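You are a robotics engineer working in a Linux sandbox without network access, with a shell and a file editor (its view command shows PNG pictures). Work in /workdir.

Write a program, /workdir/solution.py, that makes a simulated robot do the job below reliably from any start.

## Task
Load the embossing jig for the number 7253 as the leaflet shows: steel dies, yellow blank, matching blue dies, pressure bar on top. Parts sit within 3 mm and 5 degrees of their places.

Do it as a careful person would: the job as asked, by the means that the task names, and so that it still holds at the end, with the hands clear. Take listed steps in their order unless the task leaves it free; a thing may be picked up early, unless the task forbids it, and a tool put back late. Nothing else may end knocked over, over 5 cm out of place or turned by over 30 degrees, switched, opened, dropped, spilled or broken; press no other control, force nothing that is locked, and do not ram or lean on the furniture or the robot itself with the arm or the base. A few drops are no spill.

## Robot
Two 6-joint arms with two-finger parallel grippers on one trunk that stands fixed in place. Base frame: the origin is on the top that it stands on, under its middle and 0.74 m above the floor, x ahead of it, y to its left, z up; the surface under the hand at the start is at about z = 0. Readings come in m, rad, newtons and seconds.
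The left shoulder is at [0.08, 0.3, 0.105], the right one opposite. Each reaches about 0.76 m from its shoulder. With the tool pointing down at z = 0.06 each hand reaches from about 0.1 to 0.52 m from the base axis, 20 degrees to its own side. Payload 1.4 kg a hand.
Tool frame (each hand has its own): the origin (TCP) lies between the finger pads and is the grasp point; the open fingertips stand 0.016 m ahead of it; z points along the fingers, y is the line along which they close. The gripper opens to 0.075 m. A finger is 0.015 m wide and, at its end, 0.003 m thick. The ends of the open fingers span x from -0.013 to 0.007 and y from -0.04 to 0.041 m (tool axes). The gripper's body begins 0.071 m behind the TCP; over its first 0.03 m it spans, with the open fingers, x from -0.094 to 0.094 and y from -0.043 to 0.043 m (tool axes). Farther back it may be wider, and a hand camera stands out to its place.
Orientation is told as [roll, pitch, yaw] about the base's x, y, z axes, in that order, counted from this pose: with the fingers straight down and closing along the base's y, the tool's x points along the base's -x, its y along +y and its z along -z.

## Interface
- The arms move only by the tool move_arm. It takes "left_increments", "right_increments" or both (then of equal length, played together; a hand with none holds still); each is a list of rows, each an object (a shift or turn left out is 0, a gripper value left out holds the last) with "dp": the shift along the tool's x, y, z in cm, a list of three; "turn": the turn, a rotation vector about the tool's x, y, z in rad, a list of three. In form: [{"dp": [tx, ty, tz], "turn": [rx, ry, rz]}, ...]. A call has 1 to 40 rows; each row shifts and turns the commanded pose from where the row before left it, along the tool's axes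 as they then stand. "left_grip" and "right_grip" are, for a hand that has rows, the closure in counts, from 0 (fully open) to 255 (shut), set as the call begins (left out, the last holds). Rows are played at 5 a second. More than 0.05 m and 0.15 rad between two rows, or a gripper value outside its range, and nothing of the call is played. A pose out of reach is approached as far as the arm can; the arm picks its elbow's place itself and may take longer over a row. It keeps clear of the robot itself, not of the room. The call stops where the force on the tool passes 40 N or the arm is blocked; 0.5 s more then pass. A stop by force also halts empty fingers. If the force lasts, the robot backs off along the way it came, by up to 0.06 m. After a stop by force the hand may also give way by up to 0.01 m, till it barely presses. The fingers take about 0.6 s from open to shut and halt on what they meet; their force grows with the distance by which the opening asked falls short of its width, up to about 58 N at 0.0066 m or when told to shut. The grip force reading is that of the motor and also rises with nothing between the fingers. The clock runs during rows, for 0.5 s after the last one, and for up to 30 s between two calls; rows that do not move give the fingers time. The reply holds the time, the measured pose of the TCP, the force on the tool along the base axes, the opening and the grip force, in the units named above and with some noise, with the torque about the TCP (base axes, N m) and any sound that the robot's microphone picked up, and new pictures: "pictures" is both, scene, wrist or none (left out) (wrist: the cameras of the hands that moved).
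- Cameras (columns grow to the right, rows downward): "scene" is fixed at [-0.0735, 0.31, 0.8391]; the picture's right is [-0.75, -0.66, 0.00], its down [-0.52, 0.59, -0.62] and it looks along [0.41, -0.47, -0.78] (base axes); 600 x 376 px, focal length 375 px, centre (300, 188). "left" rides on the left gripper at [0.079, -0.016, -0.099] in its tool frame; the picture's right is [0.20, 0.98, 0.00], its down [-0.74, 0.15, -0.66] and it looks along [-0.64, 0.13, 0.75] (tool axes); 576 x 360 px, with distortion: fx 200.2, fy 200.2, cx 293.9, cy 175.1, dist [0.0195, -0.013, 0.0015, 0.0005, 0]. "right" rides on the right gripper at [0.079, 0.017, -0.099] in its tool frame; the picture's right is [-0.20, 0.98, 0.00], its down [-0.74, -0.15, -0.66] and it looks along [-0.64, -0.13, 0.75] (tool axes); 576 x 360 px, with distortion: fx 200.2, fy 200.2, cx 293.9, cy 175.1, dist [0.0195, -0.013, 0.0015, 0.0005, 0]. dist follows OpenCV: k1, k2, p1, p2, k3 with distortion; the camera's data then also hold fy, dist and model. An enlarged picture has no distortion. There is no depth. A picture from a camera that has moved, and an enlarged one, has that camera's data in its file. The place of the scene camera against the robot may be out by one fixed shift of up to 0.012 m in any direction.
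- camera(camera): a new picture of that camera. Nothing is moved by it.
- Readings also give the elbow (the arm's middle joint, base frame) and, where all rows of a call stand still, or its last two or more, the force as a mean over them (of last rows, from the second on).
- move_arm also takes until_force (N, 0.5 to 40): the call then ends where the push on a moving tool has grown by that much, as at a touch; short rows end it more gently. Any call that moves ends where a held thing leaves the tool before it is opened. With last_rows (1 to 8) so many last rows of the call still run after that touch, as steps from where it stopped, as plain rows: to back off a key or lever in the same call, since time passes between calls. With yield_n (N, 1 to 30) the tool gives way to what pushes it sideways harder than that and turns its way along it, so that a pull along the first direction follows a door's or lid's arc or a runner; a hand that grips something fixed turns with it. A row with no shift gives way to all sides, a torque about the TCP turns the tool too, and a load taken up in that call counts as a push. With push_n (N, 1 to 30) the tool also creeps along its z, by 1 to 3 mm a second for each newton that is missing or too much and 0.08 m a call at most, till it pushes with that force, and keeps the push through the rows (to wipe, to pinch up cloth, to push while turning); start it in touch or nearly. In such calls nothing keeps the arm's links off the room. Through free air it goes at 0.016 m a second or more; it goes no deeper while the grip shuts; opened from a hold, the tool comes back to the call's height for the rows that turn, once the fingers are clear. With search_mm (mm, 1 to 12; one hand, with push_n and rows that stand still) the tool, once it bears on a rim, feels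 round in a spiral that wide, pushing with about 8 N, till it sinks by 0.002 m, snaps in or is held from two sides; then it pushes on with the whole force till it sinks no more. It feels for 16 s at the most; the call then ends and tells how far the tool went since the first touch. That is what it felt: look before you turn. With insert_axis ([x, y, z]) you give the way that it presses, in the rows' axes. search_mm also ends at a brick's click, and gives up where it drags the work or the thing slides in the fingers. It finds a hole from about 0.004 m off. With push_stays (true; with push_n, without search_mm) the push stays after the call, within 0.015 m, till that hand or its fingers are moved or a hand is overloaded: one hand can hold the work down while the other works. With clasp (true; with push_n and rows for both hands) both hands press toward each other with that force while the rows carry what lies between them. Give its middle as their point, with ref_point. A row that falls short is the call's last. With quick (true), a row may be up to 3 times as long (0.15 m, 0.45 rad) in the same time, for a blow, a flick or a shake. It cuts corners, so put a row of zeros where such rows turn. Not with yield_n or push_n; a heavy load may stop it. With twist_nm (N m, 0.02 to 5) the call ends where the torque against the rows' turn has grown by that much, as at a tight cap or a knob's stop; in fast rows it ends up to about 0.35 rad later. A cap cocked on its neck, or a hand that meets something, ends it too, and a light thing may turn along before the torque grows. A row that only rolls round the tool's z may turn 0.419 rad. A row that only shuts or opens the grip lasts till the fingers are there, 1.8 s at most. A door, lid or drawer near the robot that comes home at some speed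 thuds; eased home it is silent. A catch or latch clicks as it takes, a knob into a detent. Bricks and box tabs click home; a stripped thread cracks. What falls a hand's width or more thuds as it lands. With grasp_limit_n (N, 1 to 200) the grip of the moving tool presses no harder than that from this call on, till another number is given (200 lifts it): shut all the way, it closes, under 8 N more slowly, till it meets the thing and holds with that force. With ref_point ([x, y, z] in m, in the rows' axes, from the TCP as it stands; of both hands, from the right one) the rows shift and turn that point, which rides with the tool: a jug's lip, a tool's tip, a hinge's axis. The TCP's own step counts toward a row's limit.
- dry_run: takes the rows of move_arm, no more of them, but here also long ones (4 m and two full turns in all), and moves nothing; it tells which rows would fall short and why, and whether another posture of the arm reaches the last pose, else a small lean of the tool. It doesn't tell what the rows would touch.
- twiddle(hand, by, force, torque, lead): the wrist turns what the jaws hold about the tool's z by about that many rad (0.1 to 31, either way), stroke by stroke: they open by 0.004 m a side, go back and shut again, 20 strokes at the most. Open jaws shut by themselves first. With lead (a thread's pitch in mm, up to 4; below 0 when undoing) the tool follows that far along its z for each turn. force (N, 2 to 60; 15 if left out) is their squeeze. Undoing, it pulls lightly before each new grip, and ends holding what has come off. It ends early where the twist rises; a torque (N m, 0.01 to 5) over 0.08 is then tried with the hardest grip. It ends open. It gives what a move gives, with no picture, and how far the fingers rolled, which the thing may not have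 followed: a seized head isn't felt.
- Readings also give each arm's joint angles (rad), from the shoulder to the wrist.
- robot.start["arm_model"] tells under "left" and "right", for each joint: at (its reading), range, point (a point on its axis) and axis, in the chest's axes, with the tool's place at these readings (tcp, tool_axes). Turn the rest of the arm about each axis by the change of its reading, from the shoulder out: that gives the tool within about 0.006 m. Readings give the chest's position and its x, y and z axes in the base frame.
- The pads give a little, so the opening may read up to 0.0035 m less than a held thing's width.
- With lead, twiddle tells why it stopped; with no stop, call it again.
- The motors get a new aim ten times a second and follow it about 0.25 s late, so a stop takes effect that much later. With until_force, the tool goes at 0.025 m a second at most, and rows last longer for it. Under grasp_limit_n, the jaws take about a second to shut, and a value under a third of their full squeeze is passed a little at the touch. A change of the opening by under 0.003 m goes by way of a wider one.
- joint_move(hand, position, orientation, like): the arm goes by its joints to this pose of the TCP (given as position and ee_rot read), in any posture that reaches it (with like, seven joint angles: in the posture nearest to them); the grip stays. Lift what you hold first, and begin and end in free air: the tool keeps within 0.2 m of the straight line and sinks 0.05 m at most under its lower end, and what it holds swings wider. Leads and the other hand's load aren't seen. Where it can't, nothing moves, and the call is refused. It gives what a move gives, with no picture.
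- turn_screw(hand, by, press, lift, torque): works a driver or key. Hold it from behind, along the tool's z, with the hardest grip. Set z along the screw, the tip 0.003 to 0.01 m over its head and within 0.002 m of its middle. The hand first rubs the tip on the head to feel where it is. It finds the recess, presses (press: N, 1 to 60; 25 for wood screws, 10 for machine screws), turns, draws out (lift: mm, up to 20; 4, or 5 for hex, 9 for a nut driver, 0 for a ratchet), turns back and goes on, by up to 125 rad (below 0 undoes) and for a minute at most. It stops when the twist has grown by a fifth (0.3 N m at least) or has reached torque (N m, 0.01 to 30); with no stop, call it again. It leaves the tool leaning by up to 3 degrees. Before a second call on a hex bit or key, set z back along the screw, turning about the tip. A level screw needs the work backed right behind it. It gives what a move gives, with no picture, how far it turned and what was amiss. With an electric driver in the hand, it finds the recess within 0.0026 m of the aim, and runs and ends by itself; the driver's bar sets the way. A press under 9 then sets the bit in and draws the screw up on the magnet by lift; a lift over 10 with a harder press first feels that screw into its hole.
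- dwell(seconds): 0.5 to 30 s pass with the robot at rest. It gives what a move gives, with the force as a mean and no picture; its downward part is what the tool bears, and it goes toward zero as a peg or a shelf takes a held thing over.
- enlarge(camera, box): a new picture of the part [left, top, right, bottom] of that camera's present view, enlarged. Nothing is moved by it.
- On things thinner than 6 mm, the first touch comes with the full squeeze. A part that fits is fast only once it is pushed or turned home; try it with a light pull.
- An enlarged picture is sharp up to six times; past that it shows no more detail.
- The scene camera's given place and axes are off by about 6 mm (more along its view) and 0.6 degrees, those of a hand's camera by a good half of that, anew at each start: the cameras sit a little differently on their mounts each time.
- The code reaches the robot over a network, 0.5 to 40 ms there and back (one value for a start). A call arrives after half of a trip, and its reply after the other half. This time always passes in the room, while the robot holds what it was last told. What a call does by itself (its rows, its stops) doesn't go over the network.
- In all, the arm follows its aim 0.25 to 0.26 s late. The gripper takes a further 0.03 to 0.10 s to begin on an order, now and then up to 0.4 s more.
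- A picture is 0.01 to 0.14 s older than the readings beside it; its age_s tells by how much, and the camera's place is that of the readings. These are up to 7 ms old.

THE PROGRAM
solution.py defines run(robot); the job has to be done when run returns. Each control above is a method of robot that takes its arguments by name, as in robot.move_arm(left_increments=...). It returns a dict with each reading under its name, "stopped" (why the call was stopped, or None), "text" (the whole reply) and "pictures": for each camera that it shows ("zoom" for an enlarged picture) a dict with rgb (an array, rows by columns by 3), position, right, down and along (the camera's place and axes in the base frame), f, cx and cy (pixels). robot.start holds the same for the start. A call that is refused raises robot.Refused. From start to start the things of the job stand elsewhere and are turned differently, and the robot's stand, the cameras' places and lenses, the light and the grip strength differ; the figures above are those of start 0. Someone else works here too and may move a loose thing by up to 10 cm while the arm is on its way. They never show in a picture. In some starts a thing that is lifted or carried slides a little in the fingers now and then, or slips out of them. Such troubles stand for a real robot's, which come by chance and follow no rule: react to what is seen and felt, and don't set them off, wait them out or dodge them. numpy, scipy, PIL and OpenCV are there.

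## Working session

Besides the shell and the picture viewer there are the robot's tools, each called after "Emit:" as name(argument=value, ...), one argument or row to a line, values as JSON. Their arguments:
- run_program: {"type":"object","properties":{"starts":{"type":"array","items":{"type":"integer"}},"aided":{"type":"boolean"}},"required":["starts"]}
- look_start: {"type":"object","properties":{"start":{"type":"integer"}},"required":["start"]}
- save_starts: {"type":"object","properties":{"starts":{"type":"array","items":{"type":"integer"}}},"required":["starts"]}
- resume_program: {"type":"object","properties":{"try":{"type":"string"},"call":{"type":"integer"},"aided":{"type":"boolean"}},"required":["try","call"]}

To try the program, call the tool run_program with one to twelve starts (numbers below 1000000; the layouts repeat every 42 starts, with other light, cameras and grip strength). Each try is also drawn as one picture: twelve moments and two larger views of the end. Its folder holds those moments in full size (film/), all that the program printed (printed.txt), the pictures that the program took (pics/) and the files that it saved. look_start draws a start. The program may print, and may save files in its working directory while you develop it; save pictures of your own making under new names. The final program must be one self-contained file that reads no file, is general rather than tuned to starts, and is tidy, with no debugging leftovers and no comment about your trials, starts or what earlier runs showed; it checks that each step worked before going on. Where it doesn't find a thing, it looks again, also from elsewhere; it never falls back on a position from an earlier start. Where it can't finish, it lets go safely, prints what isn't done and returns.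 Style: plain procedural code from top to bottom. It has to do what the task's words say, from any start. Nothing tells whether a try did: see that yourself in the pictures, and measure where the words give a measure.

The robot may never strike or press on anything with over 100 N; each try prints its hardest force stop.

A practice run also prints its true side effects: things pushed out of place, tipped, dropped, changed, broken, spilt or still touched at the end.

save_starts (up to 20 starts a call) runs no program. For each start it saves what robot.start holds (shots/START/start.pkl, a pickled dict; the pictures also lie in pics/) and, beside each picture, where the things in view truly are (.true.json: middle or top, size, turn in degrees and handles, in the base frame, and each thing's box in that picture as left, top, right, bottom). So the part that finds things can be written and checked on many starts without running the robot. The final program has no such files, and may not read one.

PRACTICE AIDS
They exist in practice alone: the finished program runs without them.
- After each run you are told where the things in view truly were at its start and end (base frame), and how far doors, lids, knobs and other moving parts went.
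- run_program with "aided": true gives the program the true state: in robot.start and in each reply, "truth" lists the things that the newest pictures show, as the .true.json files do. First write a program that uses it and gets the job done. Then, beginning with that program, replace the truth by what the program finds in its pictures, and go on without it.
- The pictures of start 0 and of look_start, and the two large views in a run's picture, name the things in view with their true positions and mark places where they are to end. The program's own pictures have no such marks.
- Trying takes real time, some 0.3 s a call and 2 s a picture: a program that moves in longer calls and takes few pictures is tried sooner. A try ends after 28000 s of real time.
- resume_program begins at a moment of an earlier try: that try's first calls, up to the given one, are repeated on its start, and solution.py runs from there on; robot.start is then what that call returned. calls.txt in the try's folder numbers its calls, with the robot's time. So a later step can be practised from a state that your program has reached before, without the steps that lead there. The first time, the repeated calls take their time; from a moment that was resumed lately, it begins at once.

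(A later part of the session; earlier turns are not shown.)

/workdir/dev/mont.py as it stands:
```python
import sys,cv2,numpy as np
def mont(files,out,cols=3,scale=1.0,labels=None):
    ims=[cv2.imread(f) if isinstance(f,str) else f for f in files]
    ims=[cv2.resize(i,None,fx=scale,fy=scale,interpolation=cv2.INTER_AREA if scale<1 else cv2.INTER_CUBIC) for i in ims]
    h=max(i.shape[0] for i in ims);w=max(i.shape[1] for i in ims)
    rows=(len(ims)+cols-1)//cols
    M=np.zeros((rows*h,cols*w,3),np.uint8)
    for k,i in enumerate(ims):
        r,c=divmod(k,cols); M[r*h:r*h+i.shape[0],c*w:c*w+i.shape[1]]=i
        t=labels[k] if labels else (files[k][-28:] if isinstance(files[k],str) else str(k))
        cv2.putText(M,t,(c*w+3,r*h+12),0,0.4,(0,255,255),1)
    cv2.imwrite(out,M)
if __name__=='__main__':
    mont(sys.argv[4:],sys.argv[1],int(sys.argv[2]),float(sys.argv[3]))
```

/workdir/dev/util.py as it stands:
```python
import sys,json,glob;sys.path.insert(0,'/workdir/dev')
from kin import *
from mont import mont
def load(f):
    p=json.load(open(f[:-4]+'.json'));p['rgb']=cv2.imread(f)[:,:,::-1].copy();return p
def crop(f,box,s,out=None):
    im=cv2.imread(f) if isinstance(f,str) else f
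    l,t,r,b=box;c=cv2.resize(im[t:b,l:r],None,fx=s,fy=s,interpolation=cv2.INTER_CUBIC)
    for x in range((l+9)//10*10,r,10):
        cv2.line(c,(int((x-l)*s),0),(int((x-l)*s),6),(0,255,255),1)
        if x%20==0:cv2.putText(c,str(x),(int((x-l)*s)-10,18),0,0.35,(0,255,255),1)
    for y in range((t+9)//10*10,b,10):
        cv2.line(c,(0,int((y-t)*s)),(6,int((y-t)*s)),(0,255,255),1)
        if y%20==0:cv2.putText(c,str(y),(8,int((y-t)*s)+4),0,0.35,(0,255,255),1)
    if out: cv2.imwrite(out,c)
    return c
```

```bash
cd /workdir; head -42 runs/009_start1/printed.txt
```

```text
0 0 err mm [ 0.5  0.3 -1.1] e [-0.16 -0.22 -0.01  0.09  0.13 -0.09] lag [-0.01 -0.75  0.29 -0.12  0.42 -0.27]
0 1 err mm [-0.8  0.3 -0.9] e [ 0.04 -0.   -0.21  0.03 -0.11 -0.01] lag [-0.11 -0.76  0.09  0.24  0.32 -0.28]
0 2 err mm [-1.2  0.6 -0.2] e [-0.05  0.06 -0.13 -0.16  0.01  0.02] lag [ 0.1  -0.69 -0.43  0.05 -0.23 -0.24]
0 3 err mm [ 0.2 -0.5 -0.4] e [ 0.05  0.14 -0.26  0.38  0.08  0.14] lag [-0.1   0.5  -0.69  0.17 -0.16 -0.13]
0 4 err mm [ 0.4  0.6 -0.5] e [-0.13  0.06 -0.19  0.26  0.01  0.02] lag [ 0.02  0.56 -0.88  0.47  0.25  0.2 ]
0 5 err mm [ 0.1 -0.1  0.4] e [ 0.12  0.    0.09 -0.05 -0.2   0.04] lag [-0.03  0.57 -0.79  0.42  0.04  0.22]
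  after dwell [ 0.16 -0.11  0.34 -0.16 -0.25 -0.1 ]
1 0 err mm [-1.4 -0.1 -0.2] e [ 0.07  0.23 -0.32  0.03  0.05 -0.  ] lag [ 0.22  0.68 -0.86  0.34 -0.19  0.18]
1 1 err mm [ 0.7  0.5 -0.1] e [-0.07  0.   -0.01  0.12 -0.1  -0.08] lag [ 0.15  0.69 -0.87  0.43  0.14  0.1 ]
1 2 err mm [ 0.1 -0.8 -0.1] e [ 0.16 -0.19  0.21 -0.16 -0.04 -0.04] lag [ 0.01  0.49 -0.65  0.28 -0.28 -0.22]
1 3 err mm [ 0.5 -0.   0. ] e [-0.09 -0.09  0.11  0.01  0.16  0.15] lag [ 0.06 -0.45  0.41 -0.2  -0.12 -0.07]
1 4 err mm [-0.4 -0.2 -1.2] e [ 0.1  -0.03 -0.23  0.17 -0.07  0.02] lag [-0.05 -0.48  0.18 -0.04  0.17  0.2 ]
1 5 err mm [-0.8 -0.  -1.1] e [ 0.04 -0.01 -0.24  0.06 -0.01 -0.1 ] lag [ 0.19 -0.46 -0.54  0.27 -0.25  0.08]
  after dwell [ 0.04 -0.03 -0.19  0.04 -0.01 -0.1 ]
2 0 err mm [0.6 0.4 0.2] e [-0.15 -0.01  0.06  0.07  0.15  0.23] lag [-0.3  -0.49  0.36 -0.14  0.39  0.41]
2 1 err mm [-0.6  0.3  0.1] e [-0.01 -0.01  0.04 -0.22 -0.06 -0.22] lag [-0.31 -0.49  0.39 -0.01  0.33  0.19]
2 2 err mm [-0.4 -0.3 -0.2] e [ 0.04  0.12 -0.18  0.12  0.06 -0.07] lag [-0.26 -0.36  0.21 -0.09 -0.18 -0.25]
2 3 err mm [-0.2  1.  -0.4] e [-0.1   0.02 -0.11  0.   -0.1  -0.  ] lag [ 0.05  0.38 -0.41  0.21  0.14 -0.26]
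2 4 err mm [-0.6  0.2 -0.5] e [ 0.06  0.05 -0.16  0.03 -0.1   0.01] lag [-0.09  0.41 -0.57  0.24 -0.34 -0.25]
2 5 err mm [-0.5  0.5 -0.4] e [-0.17  0.02 -0.12 -0.01  0.23  0.06] lag [-0.02  0.43 -0.69  0.2  -0.11 -0.19]
  after dwell [-0.16  0.07 -0.18  0.08  0.15  0.06]
3 0 err mm [0.3 0.8 0.2] e [-0.18  0.22 -0.23  0.27  0.05  0.1 ] lag [-0.33  0.7  -0.97  0.56  0.29  0.28]
3 1 err mm [-0.2 -0.1  0.2] e [ 0.07  0.16 -0.15  0.13 -0.09  0.01] lag [-0.25  0.86 -1.12  0.69  0.2   0.29]
3 2 err mm [1.  0.  0.2] e [-0.06 -0.27  0.36 -0.16  0.01 -0.05] lag [ 0.09  0.59 -0.76  0.53 -0.23  0.23]
3 3 err mm [ 1.1 -0.5 -0.5] e [-0.1  -0.21  0.12  0.19  0.31  0.29] lag [-0.25 -0.57  0.42 -0.02  0.07  0.11]
3 4 err mm [-0.6 -0.4 -0.7] e [ 0.1   0.01 -0.18  0.12  0.03  0.14] lag [-0.16 -0.56  0.24  0.33  0.27  0.32]
3 5 err mm [-0.7  1.5  0.1] e [-0.09  0.31 -0.34  0.11 -0.26 -0.  ] lag [ 0.06 -0.26 -0.64  0.44 -0.02  0.31]
  after dwell [-0.11  0.3  -0.3   0.09 -0.26  0.02]
4 0 err mm [-0.8  2.   1.5] e [-0.24  0.59 -0.34  0.04 -0.1   0.11] lag [-0.39  0.95 -0.04  0.44 -0.34  0.44]
4 1 err mm [-2.  -0.5 -2.1] e [ 0.2  -0.13 -0.34 -0.06 -0.06 -0.29] lag [-0.2   0.82 -0.64  0.39 -0.4   0.15]
4 2 err mm [ 1.   0.2 -0.5] e [-0.11 -0.11  0.02  0.2   0.04  0.01] lag [ 0.04 -0.47 -0.62 -0.01 -0.35 -0.17]
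4 3 err mm [ 0.7 -0.3  0.4] e [ 0.13  0.02  0.09  0.1  -0.18  0.13] lag [-0.02 -0.45 -0.55  0.31  0.06 -0.05]
4 4 err mm [-0.1  0.2  0. ] e [-0.09 -0.02  0.02 -0.07  0.11 -0.08] lag [ 0.06 -0.49  0.32  0.25 -0.13  0.1 ]
4 5 err mm [-0.4 -0.2 -0.2] e [ 0.04  0.01 -0.05 -0.01  0.04  0.02] lag [-0.11 -0.46  0.25 -0.22  0.28 -0.16]
  after dwell [ 0.01  0.02 -0.07 -0.    0.04  0.05]
5 0 err mm [-2.4  0.2 -0.5] e [-0.07  0.37 -0.57  0.07  0.31  0.07] lag [ 0.08  0.73 -0.87  0.28  0.59 -0.11]
5 1 err mm [-0.5  0.8 -0.2] e [-0.08  0.09 -0.14 -0.02 -0.06 -0.02] lag [-0.23  0.82 -1.01  0.26  0.53  0.16]
5 2 err mm [ 1.1 -1.2  0.3] e [ 0.18 -0.22  0.36 -0.04 -0.05 -0.04] lag [-0.05  0.59 -0.65  0.24 -0.29  0.14]
5 3 err mm [ 0.9 -0.3 -0.3] e [-0.08 -0.15  0.12  0.13  0.22  0.22] lag [ 0.07 -0.51  0.42 -0.08 -0.07  0.04]
5 4 err mm [ 0.4 -0.  -0.5] e [ 0.04 -0.12  0.05  0.08 -0.07  0.2 ] lag [-0.11 -0.63  0.47  0.29  0.17  0.38]
5 5 err mm [-1.2  0.5 -0.6] e [-0.14  0.22 -0.41  0.13  0.23 -0.01] lag [ 0.01 -0.41  0.06  0.42 -0.01  0.37]
  after dwell [-0.16  0.22 -0.45  0.13  0.17 -0.12]
```

```bash
cd /workdir; cat > tmp/a.py <<'E'
import re,numpy as np
np.set_printoptions(precision=2,suppress=True,linewidth=170)
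L=[l for l in open('runs/009_start1/printed.txt') if 'err mm' in l]
D=[[np.array(x.split(),float) for x in re.findall(r'\[([^\]]*)\]',l)] for l in L]
for j in range(6):
    rows=[]
    for i in range(1,len(D)):
        if i%6==0: continue
        dq=D[i-1][1][j]-D[i][1][j];dc=dq+D[i][2][j]-D[i-1][2][j];s=np.sign(dc) or 1
        rows.append((dc*s,dq*s,D[i-1][2][j]*s,D[i][2][j]*s))
    rows=np.array(sorted(rows));print('joint',j+1);print(rows.T)
E
python3 tmp/a.py
```

```text
joint 1
[[ 0.    0.07  0.08  0.11  0.15  0.17  0.25  0.3   0.3   0.3   0.3   0.3   0.3   0.3   0.3   0.3   0.3   0.3   0.3   0.3   0.3   0.3   0.3   0.3   0.37  0.38  0.41
   0.45  0.47  0.55]
 [-0.05  0.14  0.26  0.2   0.14  0.25  0.44 -0.04  0.06  0.09  0.12  0.13  0.16  0.18  0.19  0.2   0.24  0.25 -0.01  0.1   0.18  0.22  0.23  0.25  0.23  0.26  0.19
   0.14  0.13  0.31]
 [-0.31  0.22  0.23  0.25  0.3   0.33  0.39 -0.09 -0.05 -0.11 -0.07 -0.06 -0.05 -0.1  -0.06  0.01 -0.04  0.01 -0.08 -0.1  -0.11 -0.02 -0.09 -0.02 -0.15 -0.05 -0.16
  -0.26 -0.25 -0.2 ]
 [-0.26  0.15  0.05  0.16  0.31  0.25  0.2   0.25  0.19  0.1   0.11  0.11  0.09  0.02  0.05  0.11  0.02  0.06  0.23  0.1   0.01  0.06 -0.02  0.03 -0.01  0.07  0.06
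   0.05  0.09  0.04]]
joint 2
[[ 0.    0.    0.    0.    0.    0.    0.    0.01  0.01  0.05  0.07  0.08  0.09  0.11  0.12  0.14  0.15  0.16  0.21  0.22  0.23  0.24  0.37  0.59  0.84  1.04  1.11
   1.17  1.22  1.31]
 [-0.3  -0.13 -0.03  0.    0.04  0.02  0.03 -0.19 -0.06  0.03  0.06  0.31  0.06  0.13  0.34  0.08  0.03  0.43  0.22  0.06  0.22  0.23  0.28  0.72  0.1   0.1  -0.08
   0.07  0.06  0.02]
 [-0.56 -0.49 -0.49 -0.49 -0.45  0.48 -0.38 -0.69 -0.76  0.41  0.56  0.82  0.45  0.47  0.63  0.5   0.51  0.86  0.57  0.7   0.75  0.68  0.73  0.95 -0.36 -0.49 -0.69
  -0.59 -0.59 -0.82]
 [-0.26 -0.36 -0.46 -0.49 -0.49  0.46 -0.41 -0.49 -0.69  0.43  0.57  0.59  0.48  0.45  0.41  0.56  0.63  0.59  0.56  0.86  0.76  0.69  0.82  0.82  0.38  0.45  0.5
   0.51  0.57  0.47]]
joint 3
[[ 0.    0.    0.    0.    0.04  0.05  0.05  0.11  0.11  0.12  0.12  0.13  0.14  0.15  0.16  0.19  0.23  0.26  0.32  0.34  0.57  0.6   0.6   0.69  0.71  0.72  0.94
   1.16  1.31  1.42]
 [-0.22 -0.07  0.07  0.2   0.22  0.02  0.46 -0.05  0.34  0.07  0.3  -0.13  0.5   0.51  0.04  0.28  0.08  0.07  0.31  0.36  0.43 -0.    0.08  0.07 -0.01 -0.16  0.07
   0.1   0.24  0.24]
 [-0.87 -0.62  0.32  0.29  0.39  0.36  0.47  0.41  0.41  0.42  0.42  0.43  1.01  1.12  0.57  0.88  0.97  0.69  0.86  0.64  0.87  0.04 -0.09 -0.21 -0.18 -0.24 -0.55
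  -0.65 -0.65 -0.76]
 [-0.65 -0.55  0.25  0.09  0.21  0.39  0.06  0.57  0.18  0.47  0.24  0.69  0.65  0.76  0.69  0.79  1.12  0.88  0.87  0.62  1.01  0.64  0.43  0.41  0.54  0.64  0.32
   0.41  0.42  0.42]]
joint 4
[[ 0.    0.    0.    0.    0.    0.    0.05  0.07  0.08  0.11  0.12  0.13  0.13  0.26  0.27  0.42  0.42  0.42  0.42  0.42  0.42  0.42  0.42  0.42  0.42  0.49  0.53
   0.65  0.66  0.9 ]
 [-0.16 -0.03  0.02  0.19  0.04  0.09  0.1   0.09 -0.05  0.17  0.01  0.28  0.29  0.31  0.14  0.12  0.12  0.34  0.05  0.06  0.11  0.54  0.07  0.1   0.29  0.17  0.06
   0.17  0.26  0.35]
 [-0.2   0.21  0.26  0.24  0.24 -0.34  0.44  0.28  0.29  0.31  0.33  0.43  0.69  0.47  0.56 -0.09  0.17  0.01 -0.08 -0.12 -0.04 -0.05 -0.02 -0.01 -0.14 -0.24 -0.25
  -0.28 -0.39 -0.53]
 [-0.04  0.24  0.24  0.05  0.2  -0.43  0.39  0.26  0.42  0.25  0.44  0.28  0.53  0.42  0.69  0.21  0.47  0.09  0.29  0.24  0.27 -0.17  0.33  0.31 -0.01  0.08  0.22
   0.2   0.01  0.02]]
joint 5
[[ 0.    0.    0.    0.    0.04  0.05  0.05  0.05  0.1   0.1   0.14  0.15  0.31  0.48  0.48  0.48  0.48  0.48  0.48  0.48  0.48  0.48  0.48  0.52  0.53  0.53  0.63
   0.63  0.67  0.83]
 [-0.07  0.21  0.29 -0.3   0.2   0.1   0.14  0.27  0.33  0.04  0.24  0.21  0.37  0.06  0.07  0.29 -0.    0.06  0.07  0.15  0.16  0.28  0.3   0.23  0.1   0.29  0.12
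   0.22  0.12  0.01]
 [-0.23  0.25  0.27 -0.23  0.28  0.4   0.29  0.29  0.34  0.34  0.42  0.39  0.59 -0.17 -0.16 -0.06 -0.14 -0.14 -0.13 -0.19 -0.18  0.07 -0.17 -0.12 -0.2  -0.07 -0.33
  -0.35 -0.32 -0.53]
 [-0.16  0.04 -0.02  0.07  0.12  0.35  0.2   0.07  0.11  0.4   0.32  0.33  0.53  0.25  0.25  0.13  0.34  0.28  0.28  0.14  0.14  0.27  0.01  0.17  0.23  0.17  0.18
   0.06  0.23  0.29]]
joint 6
[[ 0.    0.    0.    0.    0.    0.    0.    0.01  0.01  0.01  0.04  0.08  0.09  0.1   0.11  0.13  0.2   0.23  0.36  0.36  0.36  0.36  0.36  0.36  0.36  0.4   0.45
   0.46  0.59  0.62]
 [-0.12 -0.02 -0.01  0.02  0.08  0.12  0.06 -0.05 -0.03  0.12  0.19  0.07  0.08  0.09  0.4   0.14  0.21  0.45  0.04  0.09  0.1   0.15  0.26  0.02  0.21  0.13  0.12
   0.34  0.15  0.3 ]
 [-0.17  0.2  -0.26  0.16  0.18  0.2   0.29 -0.25 -0.28  0.24  0.22  0.25  0.27  0.28  0.44  0.32  0.38  0.41 -0.1  -0.11 -0.1   0.11 -0.14  0.04 -0.05 -0.07 -0.13
  -0.23 -0.19 -0.15]
 [-0.05  0.22 -0.25  0.14  0.1   0.08  0.23 -0.19 -0.24  0.13  0.07  0.26  0.28  0.29  0.15  0.31  0.37  0.19  0.22  0.16  0.16  0.32 -0.04  0.38  0.1   0.2   0.2
  -0.11  0.25  0.17]]
```

View /workdir/tmp/m.png

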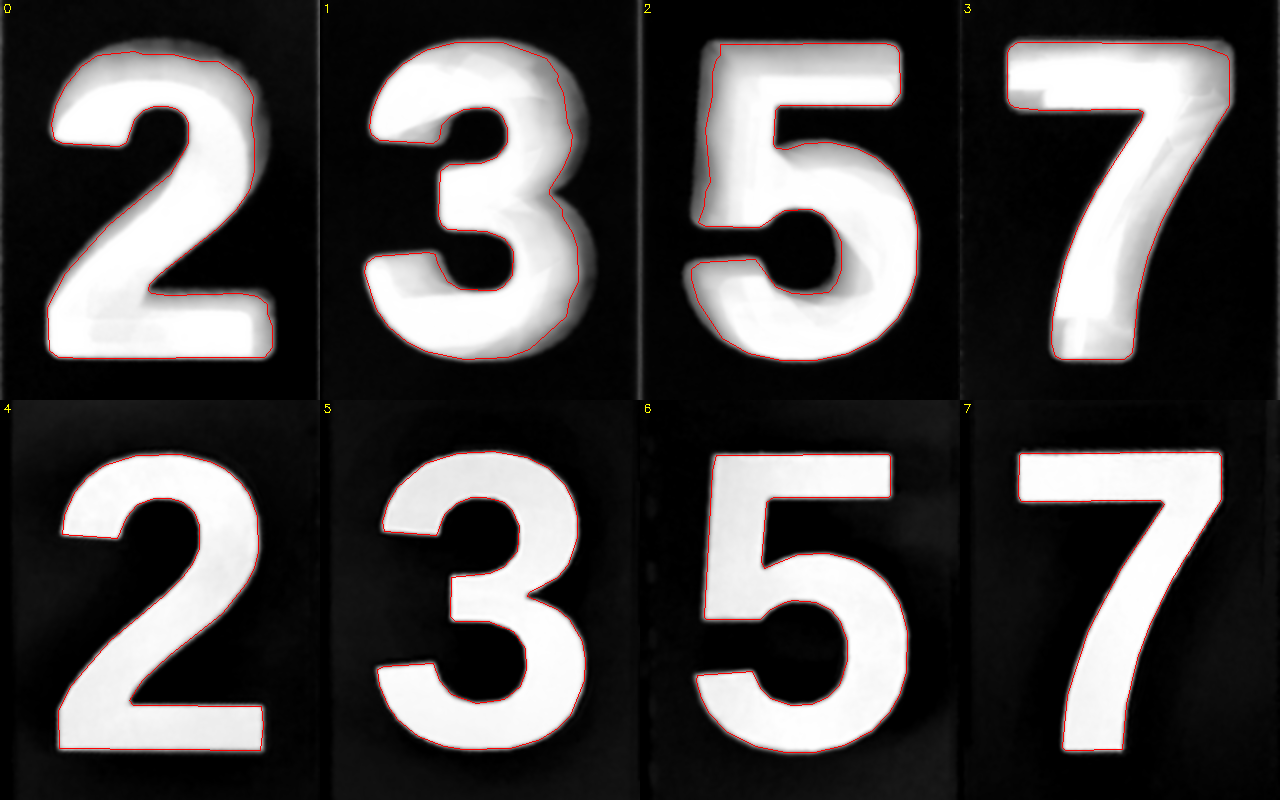

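```bash
cd /workdir/dev; cat e4.py; python3 - <<'E'
from util import *
L=pickle.load(open('../runs/008_start24/log.pkl','rb'))
print(len(L),[ (k,type(v)) for k,v in L[0].items()] if isinstance(L[0],dict) else L[0])
ims=[l['pic']['rgb'][:,:,::-1] for l in L]
print([(round(l['pic']['f'])) for l in L])
mont([np.clip(255*(i/255.)**0.7,0,255).astype(np.uint8) for i in ims[:9]],'../tmp/m.png',3)
E
```

```text
def project(p,X):
    T=cam_pose(p);c=(np.asarray(X)-T[:3,3])@T[:3,:3]
    return np.c_[p['f']*c[:,0]/c[:,2]+p['cx'],p['f']*c[:,1]/c[:,2]+p['cy']],c[:,2]
def run(robot):
    r=robot.start;C={h:read_pose(r,h) for h in BASE};log=[]
    def go(h,T,**k):
        nonlocal r
        r=robot.move_arm(**{h+'_increments':rows_between(C[h],T)+[{}]*3},**k);C[h]=T.copy()
    def shoot(c,box):
        z=robot.enlarge(camera=c,box=[int(b) for b in box])['pictures']['zoom']
        log.append(dict(c=c,r={k:v for k,v in r.items() if k not in('pictures',)},pic=z));return z
    go('left',tool_down(0.25,0.35,0.08,0.2))
    go('right',tool_down(0.25,-0.35,0.08,-0.2))
    for h in BASE:
        for g in (0,70,140,200,255,0):
            go(h,C[h],**{h+'_grip':g});print(h,g,r[h+'_gripper_width'],r[h+'_grip_force'])
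            shoot(h,[0,0,576,360]);shoot(h,[150,110,450,300])
    go('right',tool_down(0.15,-0.5,0.1,-1.2))
    for yaw,pitch in ((-2.2,0),(-1.3,0),(-0.6,0),(0.3,0),(1.0,0),(-0.6,-0.7)):
        go('left',tool_down(0.36,0.08,0.11,yaw,pitch))
        u=project(robot.start['pictures']['scene'],[C['left'][:3,3]-C['left'][:3,2]*0.08])[0][0]
        shoot('scene',[max(0,u[0]-90),max(0,u[1]-70),min(600,u[0]+90),min(376,u[1]+70)])
    # the left hand as the right camera sees it
    go('left',tool_down(0.33,0.05,0.1,-0.6))
    for yaw in (-2.3,-1.57,-0.8,0,0.9):
        go('left',tool_down(0.33,0.05,0.1,yaw))
        if yaw==-2.3: go('right',tool_down(0.25,-0.3,0.1,0));go('right',pose(rz(1.4)@ry(-0.5)@DOWN,[0.3,-0.17,0.1]))
        shoot('right',[120,60,460,290])
    pickle.dump(log,open('log.pkl','wb'))
35 [('c', <class 'str'>), ('r', <class 'dict'>), ('pic', <class 'dict'>)]
[177, 380, 177, 380, 177, 380, 177, 380, 177, 380, 177, 380, 177, 380, 177, 380, 177, 380, 177, 380, 177, 380, 177, 380, 1387, 1387, 1387, 1387, 1387, 1387, 313, 313, 313, 313, 313]
```

View /workdir/tmp/m.png

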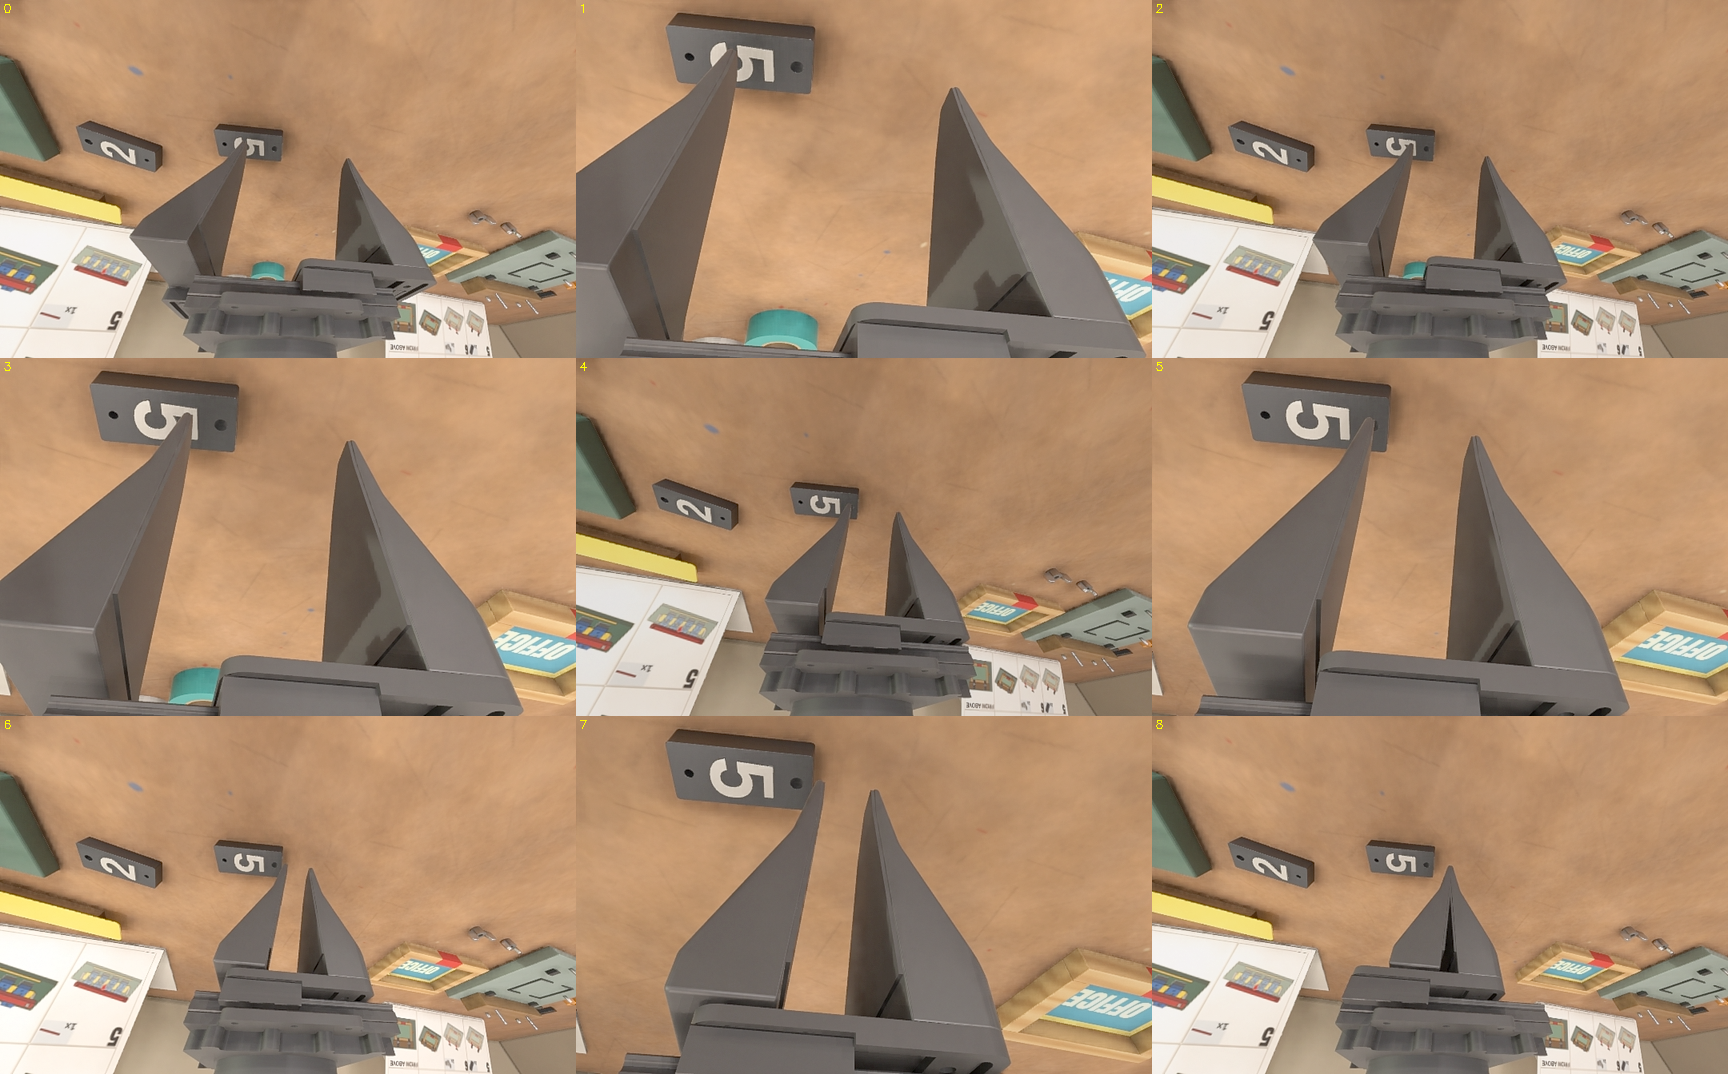

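```bash
cd /workdir/dev; python3 - <<'E'
from util import *
D,items=pickle.load(open('../tmp/digits.pkl','rb'))
import textwrap
for d in '7253':
    P=D['steel'+d]*1000
    im=np.zeros((800,640),np.uint8);cv2.fillPoly(im,[np.round((P*[1,-1]+[16,20])*20).astype(np.int32)],255)
    p=cv2.approxPolyDP(np.round(P*100).astype(np.int32).reshape(-1,1,2),16,True)[:,0]/100
    c=(p.min(0)+p.max(0))/2;p=(p-c)*29.9/np.ptp(p[:,1])
    print(d,len(p),c,np.ptp(p,axis=0));print(textwrap.fill(' '.join('%d,%d'%tuple(np.round(x*10)) for x in p),108))
E
mkdir -p src
```

```text
7 19 [ 0.   -0.15] [20.3681 29.9   ]
99,150 -99,148 -101,146 -102,106 -99,100 41,101 45,97 2,33 -32,-29 -53,-94 -58,-146 -55,-150 3,-148 7,-103
18,-57 30,-25 52,21 102,102 102,145
2 39 [ 0.1  -0.25] [20.7078 29.9   ]
-57,138 -73,127 -87,111 -97,88 -99,69 -44,65 -35,86 -24,99 -7,105 10,105 23,101 34,91 39,78 39,55 32,38
23,26 3,6 -51,-38 -90,-84 -104,-109 -103,-147 101,-150 104,-124 102,-105 -28,-104 -32,-99 -19,-79 9,-54
62,-11 86,19 94,34 98,51 97,87 89,109 81,120 65,134 49,142 20,150 -25,148
5 48 [ 0.2  -0.35] [21.1708 29.9   ]
-86,148 -90,133 -98,-14 -96,-16 -42,-16 -33,-7 -18,1 -9,3 15,1 30,-7 39,-18 46,-38 46,-57 38,-82 26,-94
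10,-101 -11,-102 -32,-95 -41,-86 -50,-68 -105,-72 -106,-78 -101,-95 -93,-110 -76,-128 -47,-143 -17,-150
13,-150 43,-142 71,-127 88,-109 98,-92 105,-69 106,-28 98,1 85,21 73,32 54,43 26,50 -4,49 -38,35 -41,42
-36,101 -29,106 87,106 89,108 89,147 87,150
3 58 [ 0.15 -0.05] [20.8698 29.9   ]
12,150 -24,147 -56,137 -84,113 -93,98 -99,79 -97,69 -45,65 -37,86 -25,97 -10,103 3,103 23,98 31,90 38,74
36,49 22,33 8,27 -30,23 -31,-16 -26,-21 7,-21 32,-31 44,-48 45,-69 39,-86 23,-99 -5,-103 -30,-94 -42,-80
-48,-63 -98,-66 -104,-69 -102,-85 -93,-106 -84,-119 -63,-136 -37,-146 -19,-150 29,-148 59,-139 76,-128
89,-115 103,-80 104,-59 101,-41 88,-19 76,-9 46,4 48,8 76,23 87,36 96,63 96,83 93,96 84,115 67,132 45,143
```

```bash
cd /workdir/dev; sed -e "s/refine(items,\['jh'.*/G.update(jr=.0025,pz=.045,pz2=.045,qz=.066,r1=.00275,r2=.0018,t1=.002,t2=.0012,r3=.0047,t3=.0036);refine(items,['jr','fh','jo','sw','r1','r2','t1','t2','pz','pz2','r3','t3','qz'],4)/" t3.py > t3b.py; time python3 t3b.py; cat t6.py | head -30
```

```text
49 0.305 {'jr': 2.12, 'fh': -0.19, 'jo': -0.02, 'sw': 3.02, 'r1': 2.71, 'r2': 1.77, 't1': 2.16, 't2': 1.39, 'pz': 45.04, 'pz2': 44.76, 'r3': 4.66, 't3': 3.9, 'qz': 65.56}
49 0.303 {'jr': 1.8, 'fh': -0.29, 'jo': -0.04, 'sw': 3.03, 'r1': 2.68, 'r2': 1.74, 't1': 2.31, 't2': 1.51, 'pz': 45.05, 'pz2': 44.62, 'r3': 4.61, 't3': 4.04, 'qz': 65.38}
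49 0.304 {'jr': 1.54, 'fh': -0.47, 'jo': -0.06, 'sw': 3.04, 'r1': 2.66, 'r2': 1.72, 't1': 2.4, 't2': 1.6, 'pz': 45.08, 'pz2': 44.53, 'r3': 4.57, 't3': 4.11, 'qz': 65.32}
49 0.306 {'jr': 1.33, 'fh': -0.64, 'jo': -0.07, 'sw': 3.04, 'r1': 2.63, 'r2': 1.7, 't1': 2.5, 't2': 1.64, 'pz': 45.07, 'pz2': 44.48, 'r3': 4.51, 't3': 4.15, 'qz': 65.3}
from fit0 import *
# hand-free measurement of pin tops: centre of the evenly grey flat disc
items=pickle.load(open('../tmp/jigz.pkl','rb'));tiles=[]
G.update(jh=0.016,jr=0.0015)
for I in items:
    B=prepare(I['B']);T=I['T']
    for X in [(x,y,.046) for x in(-.075,-.025,.025,.075) for y in(-.026,.026)]+[(-.117,0,.067),(.117,0,.067)]:
        uv=project(B,apply(T,X))
        if (uv>20).all() and (uv<[556,338]).all():
            g=np.stack(np.meshgrid(np.arange(-7,7,0.1)+.05,-(np.arange(-7,7,0.1)+.05)),-1)/1000
            im=sample(B['rgb'],project(B,apply(T,np.dstack([g,g[...,:1]*0])+X)))[:,:,::-1].astype(np.uint8).copy()
            e=apply(inv(T),B['T'][:3,3])-X;e=e[:2]/e[2]
            cv2.line(im,(70,70),(int(70+60*e[0]),int(70-60*e[1])),(0,255,0),1);cv2.circle(im,(70,70),1,(255,0,255),-1)
            tiles.append((X[1],abs(X[0])>0.1,im))
tiles.sort(key=lambda t:(t[1],t[0]));mont([t[2] for t in tiles],'../tmp/m.png',12,1,['']*len(tiles))
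real	0m20.437s
user	0m19.498s
sys	0m0.603s
```

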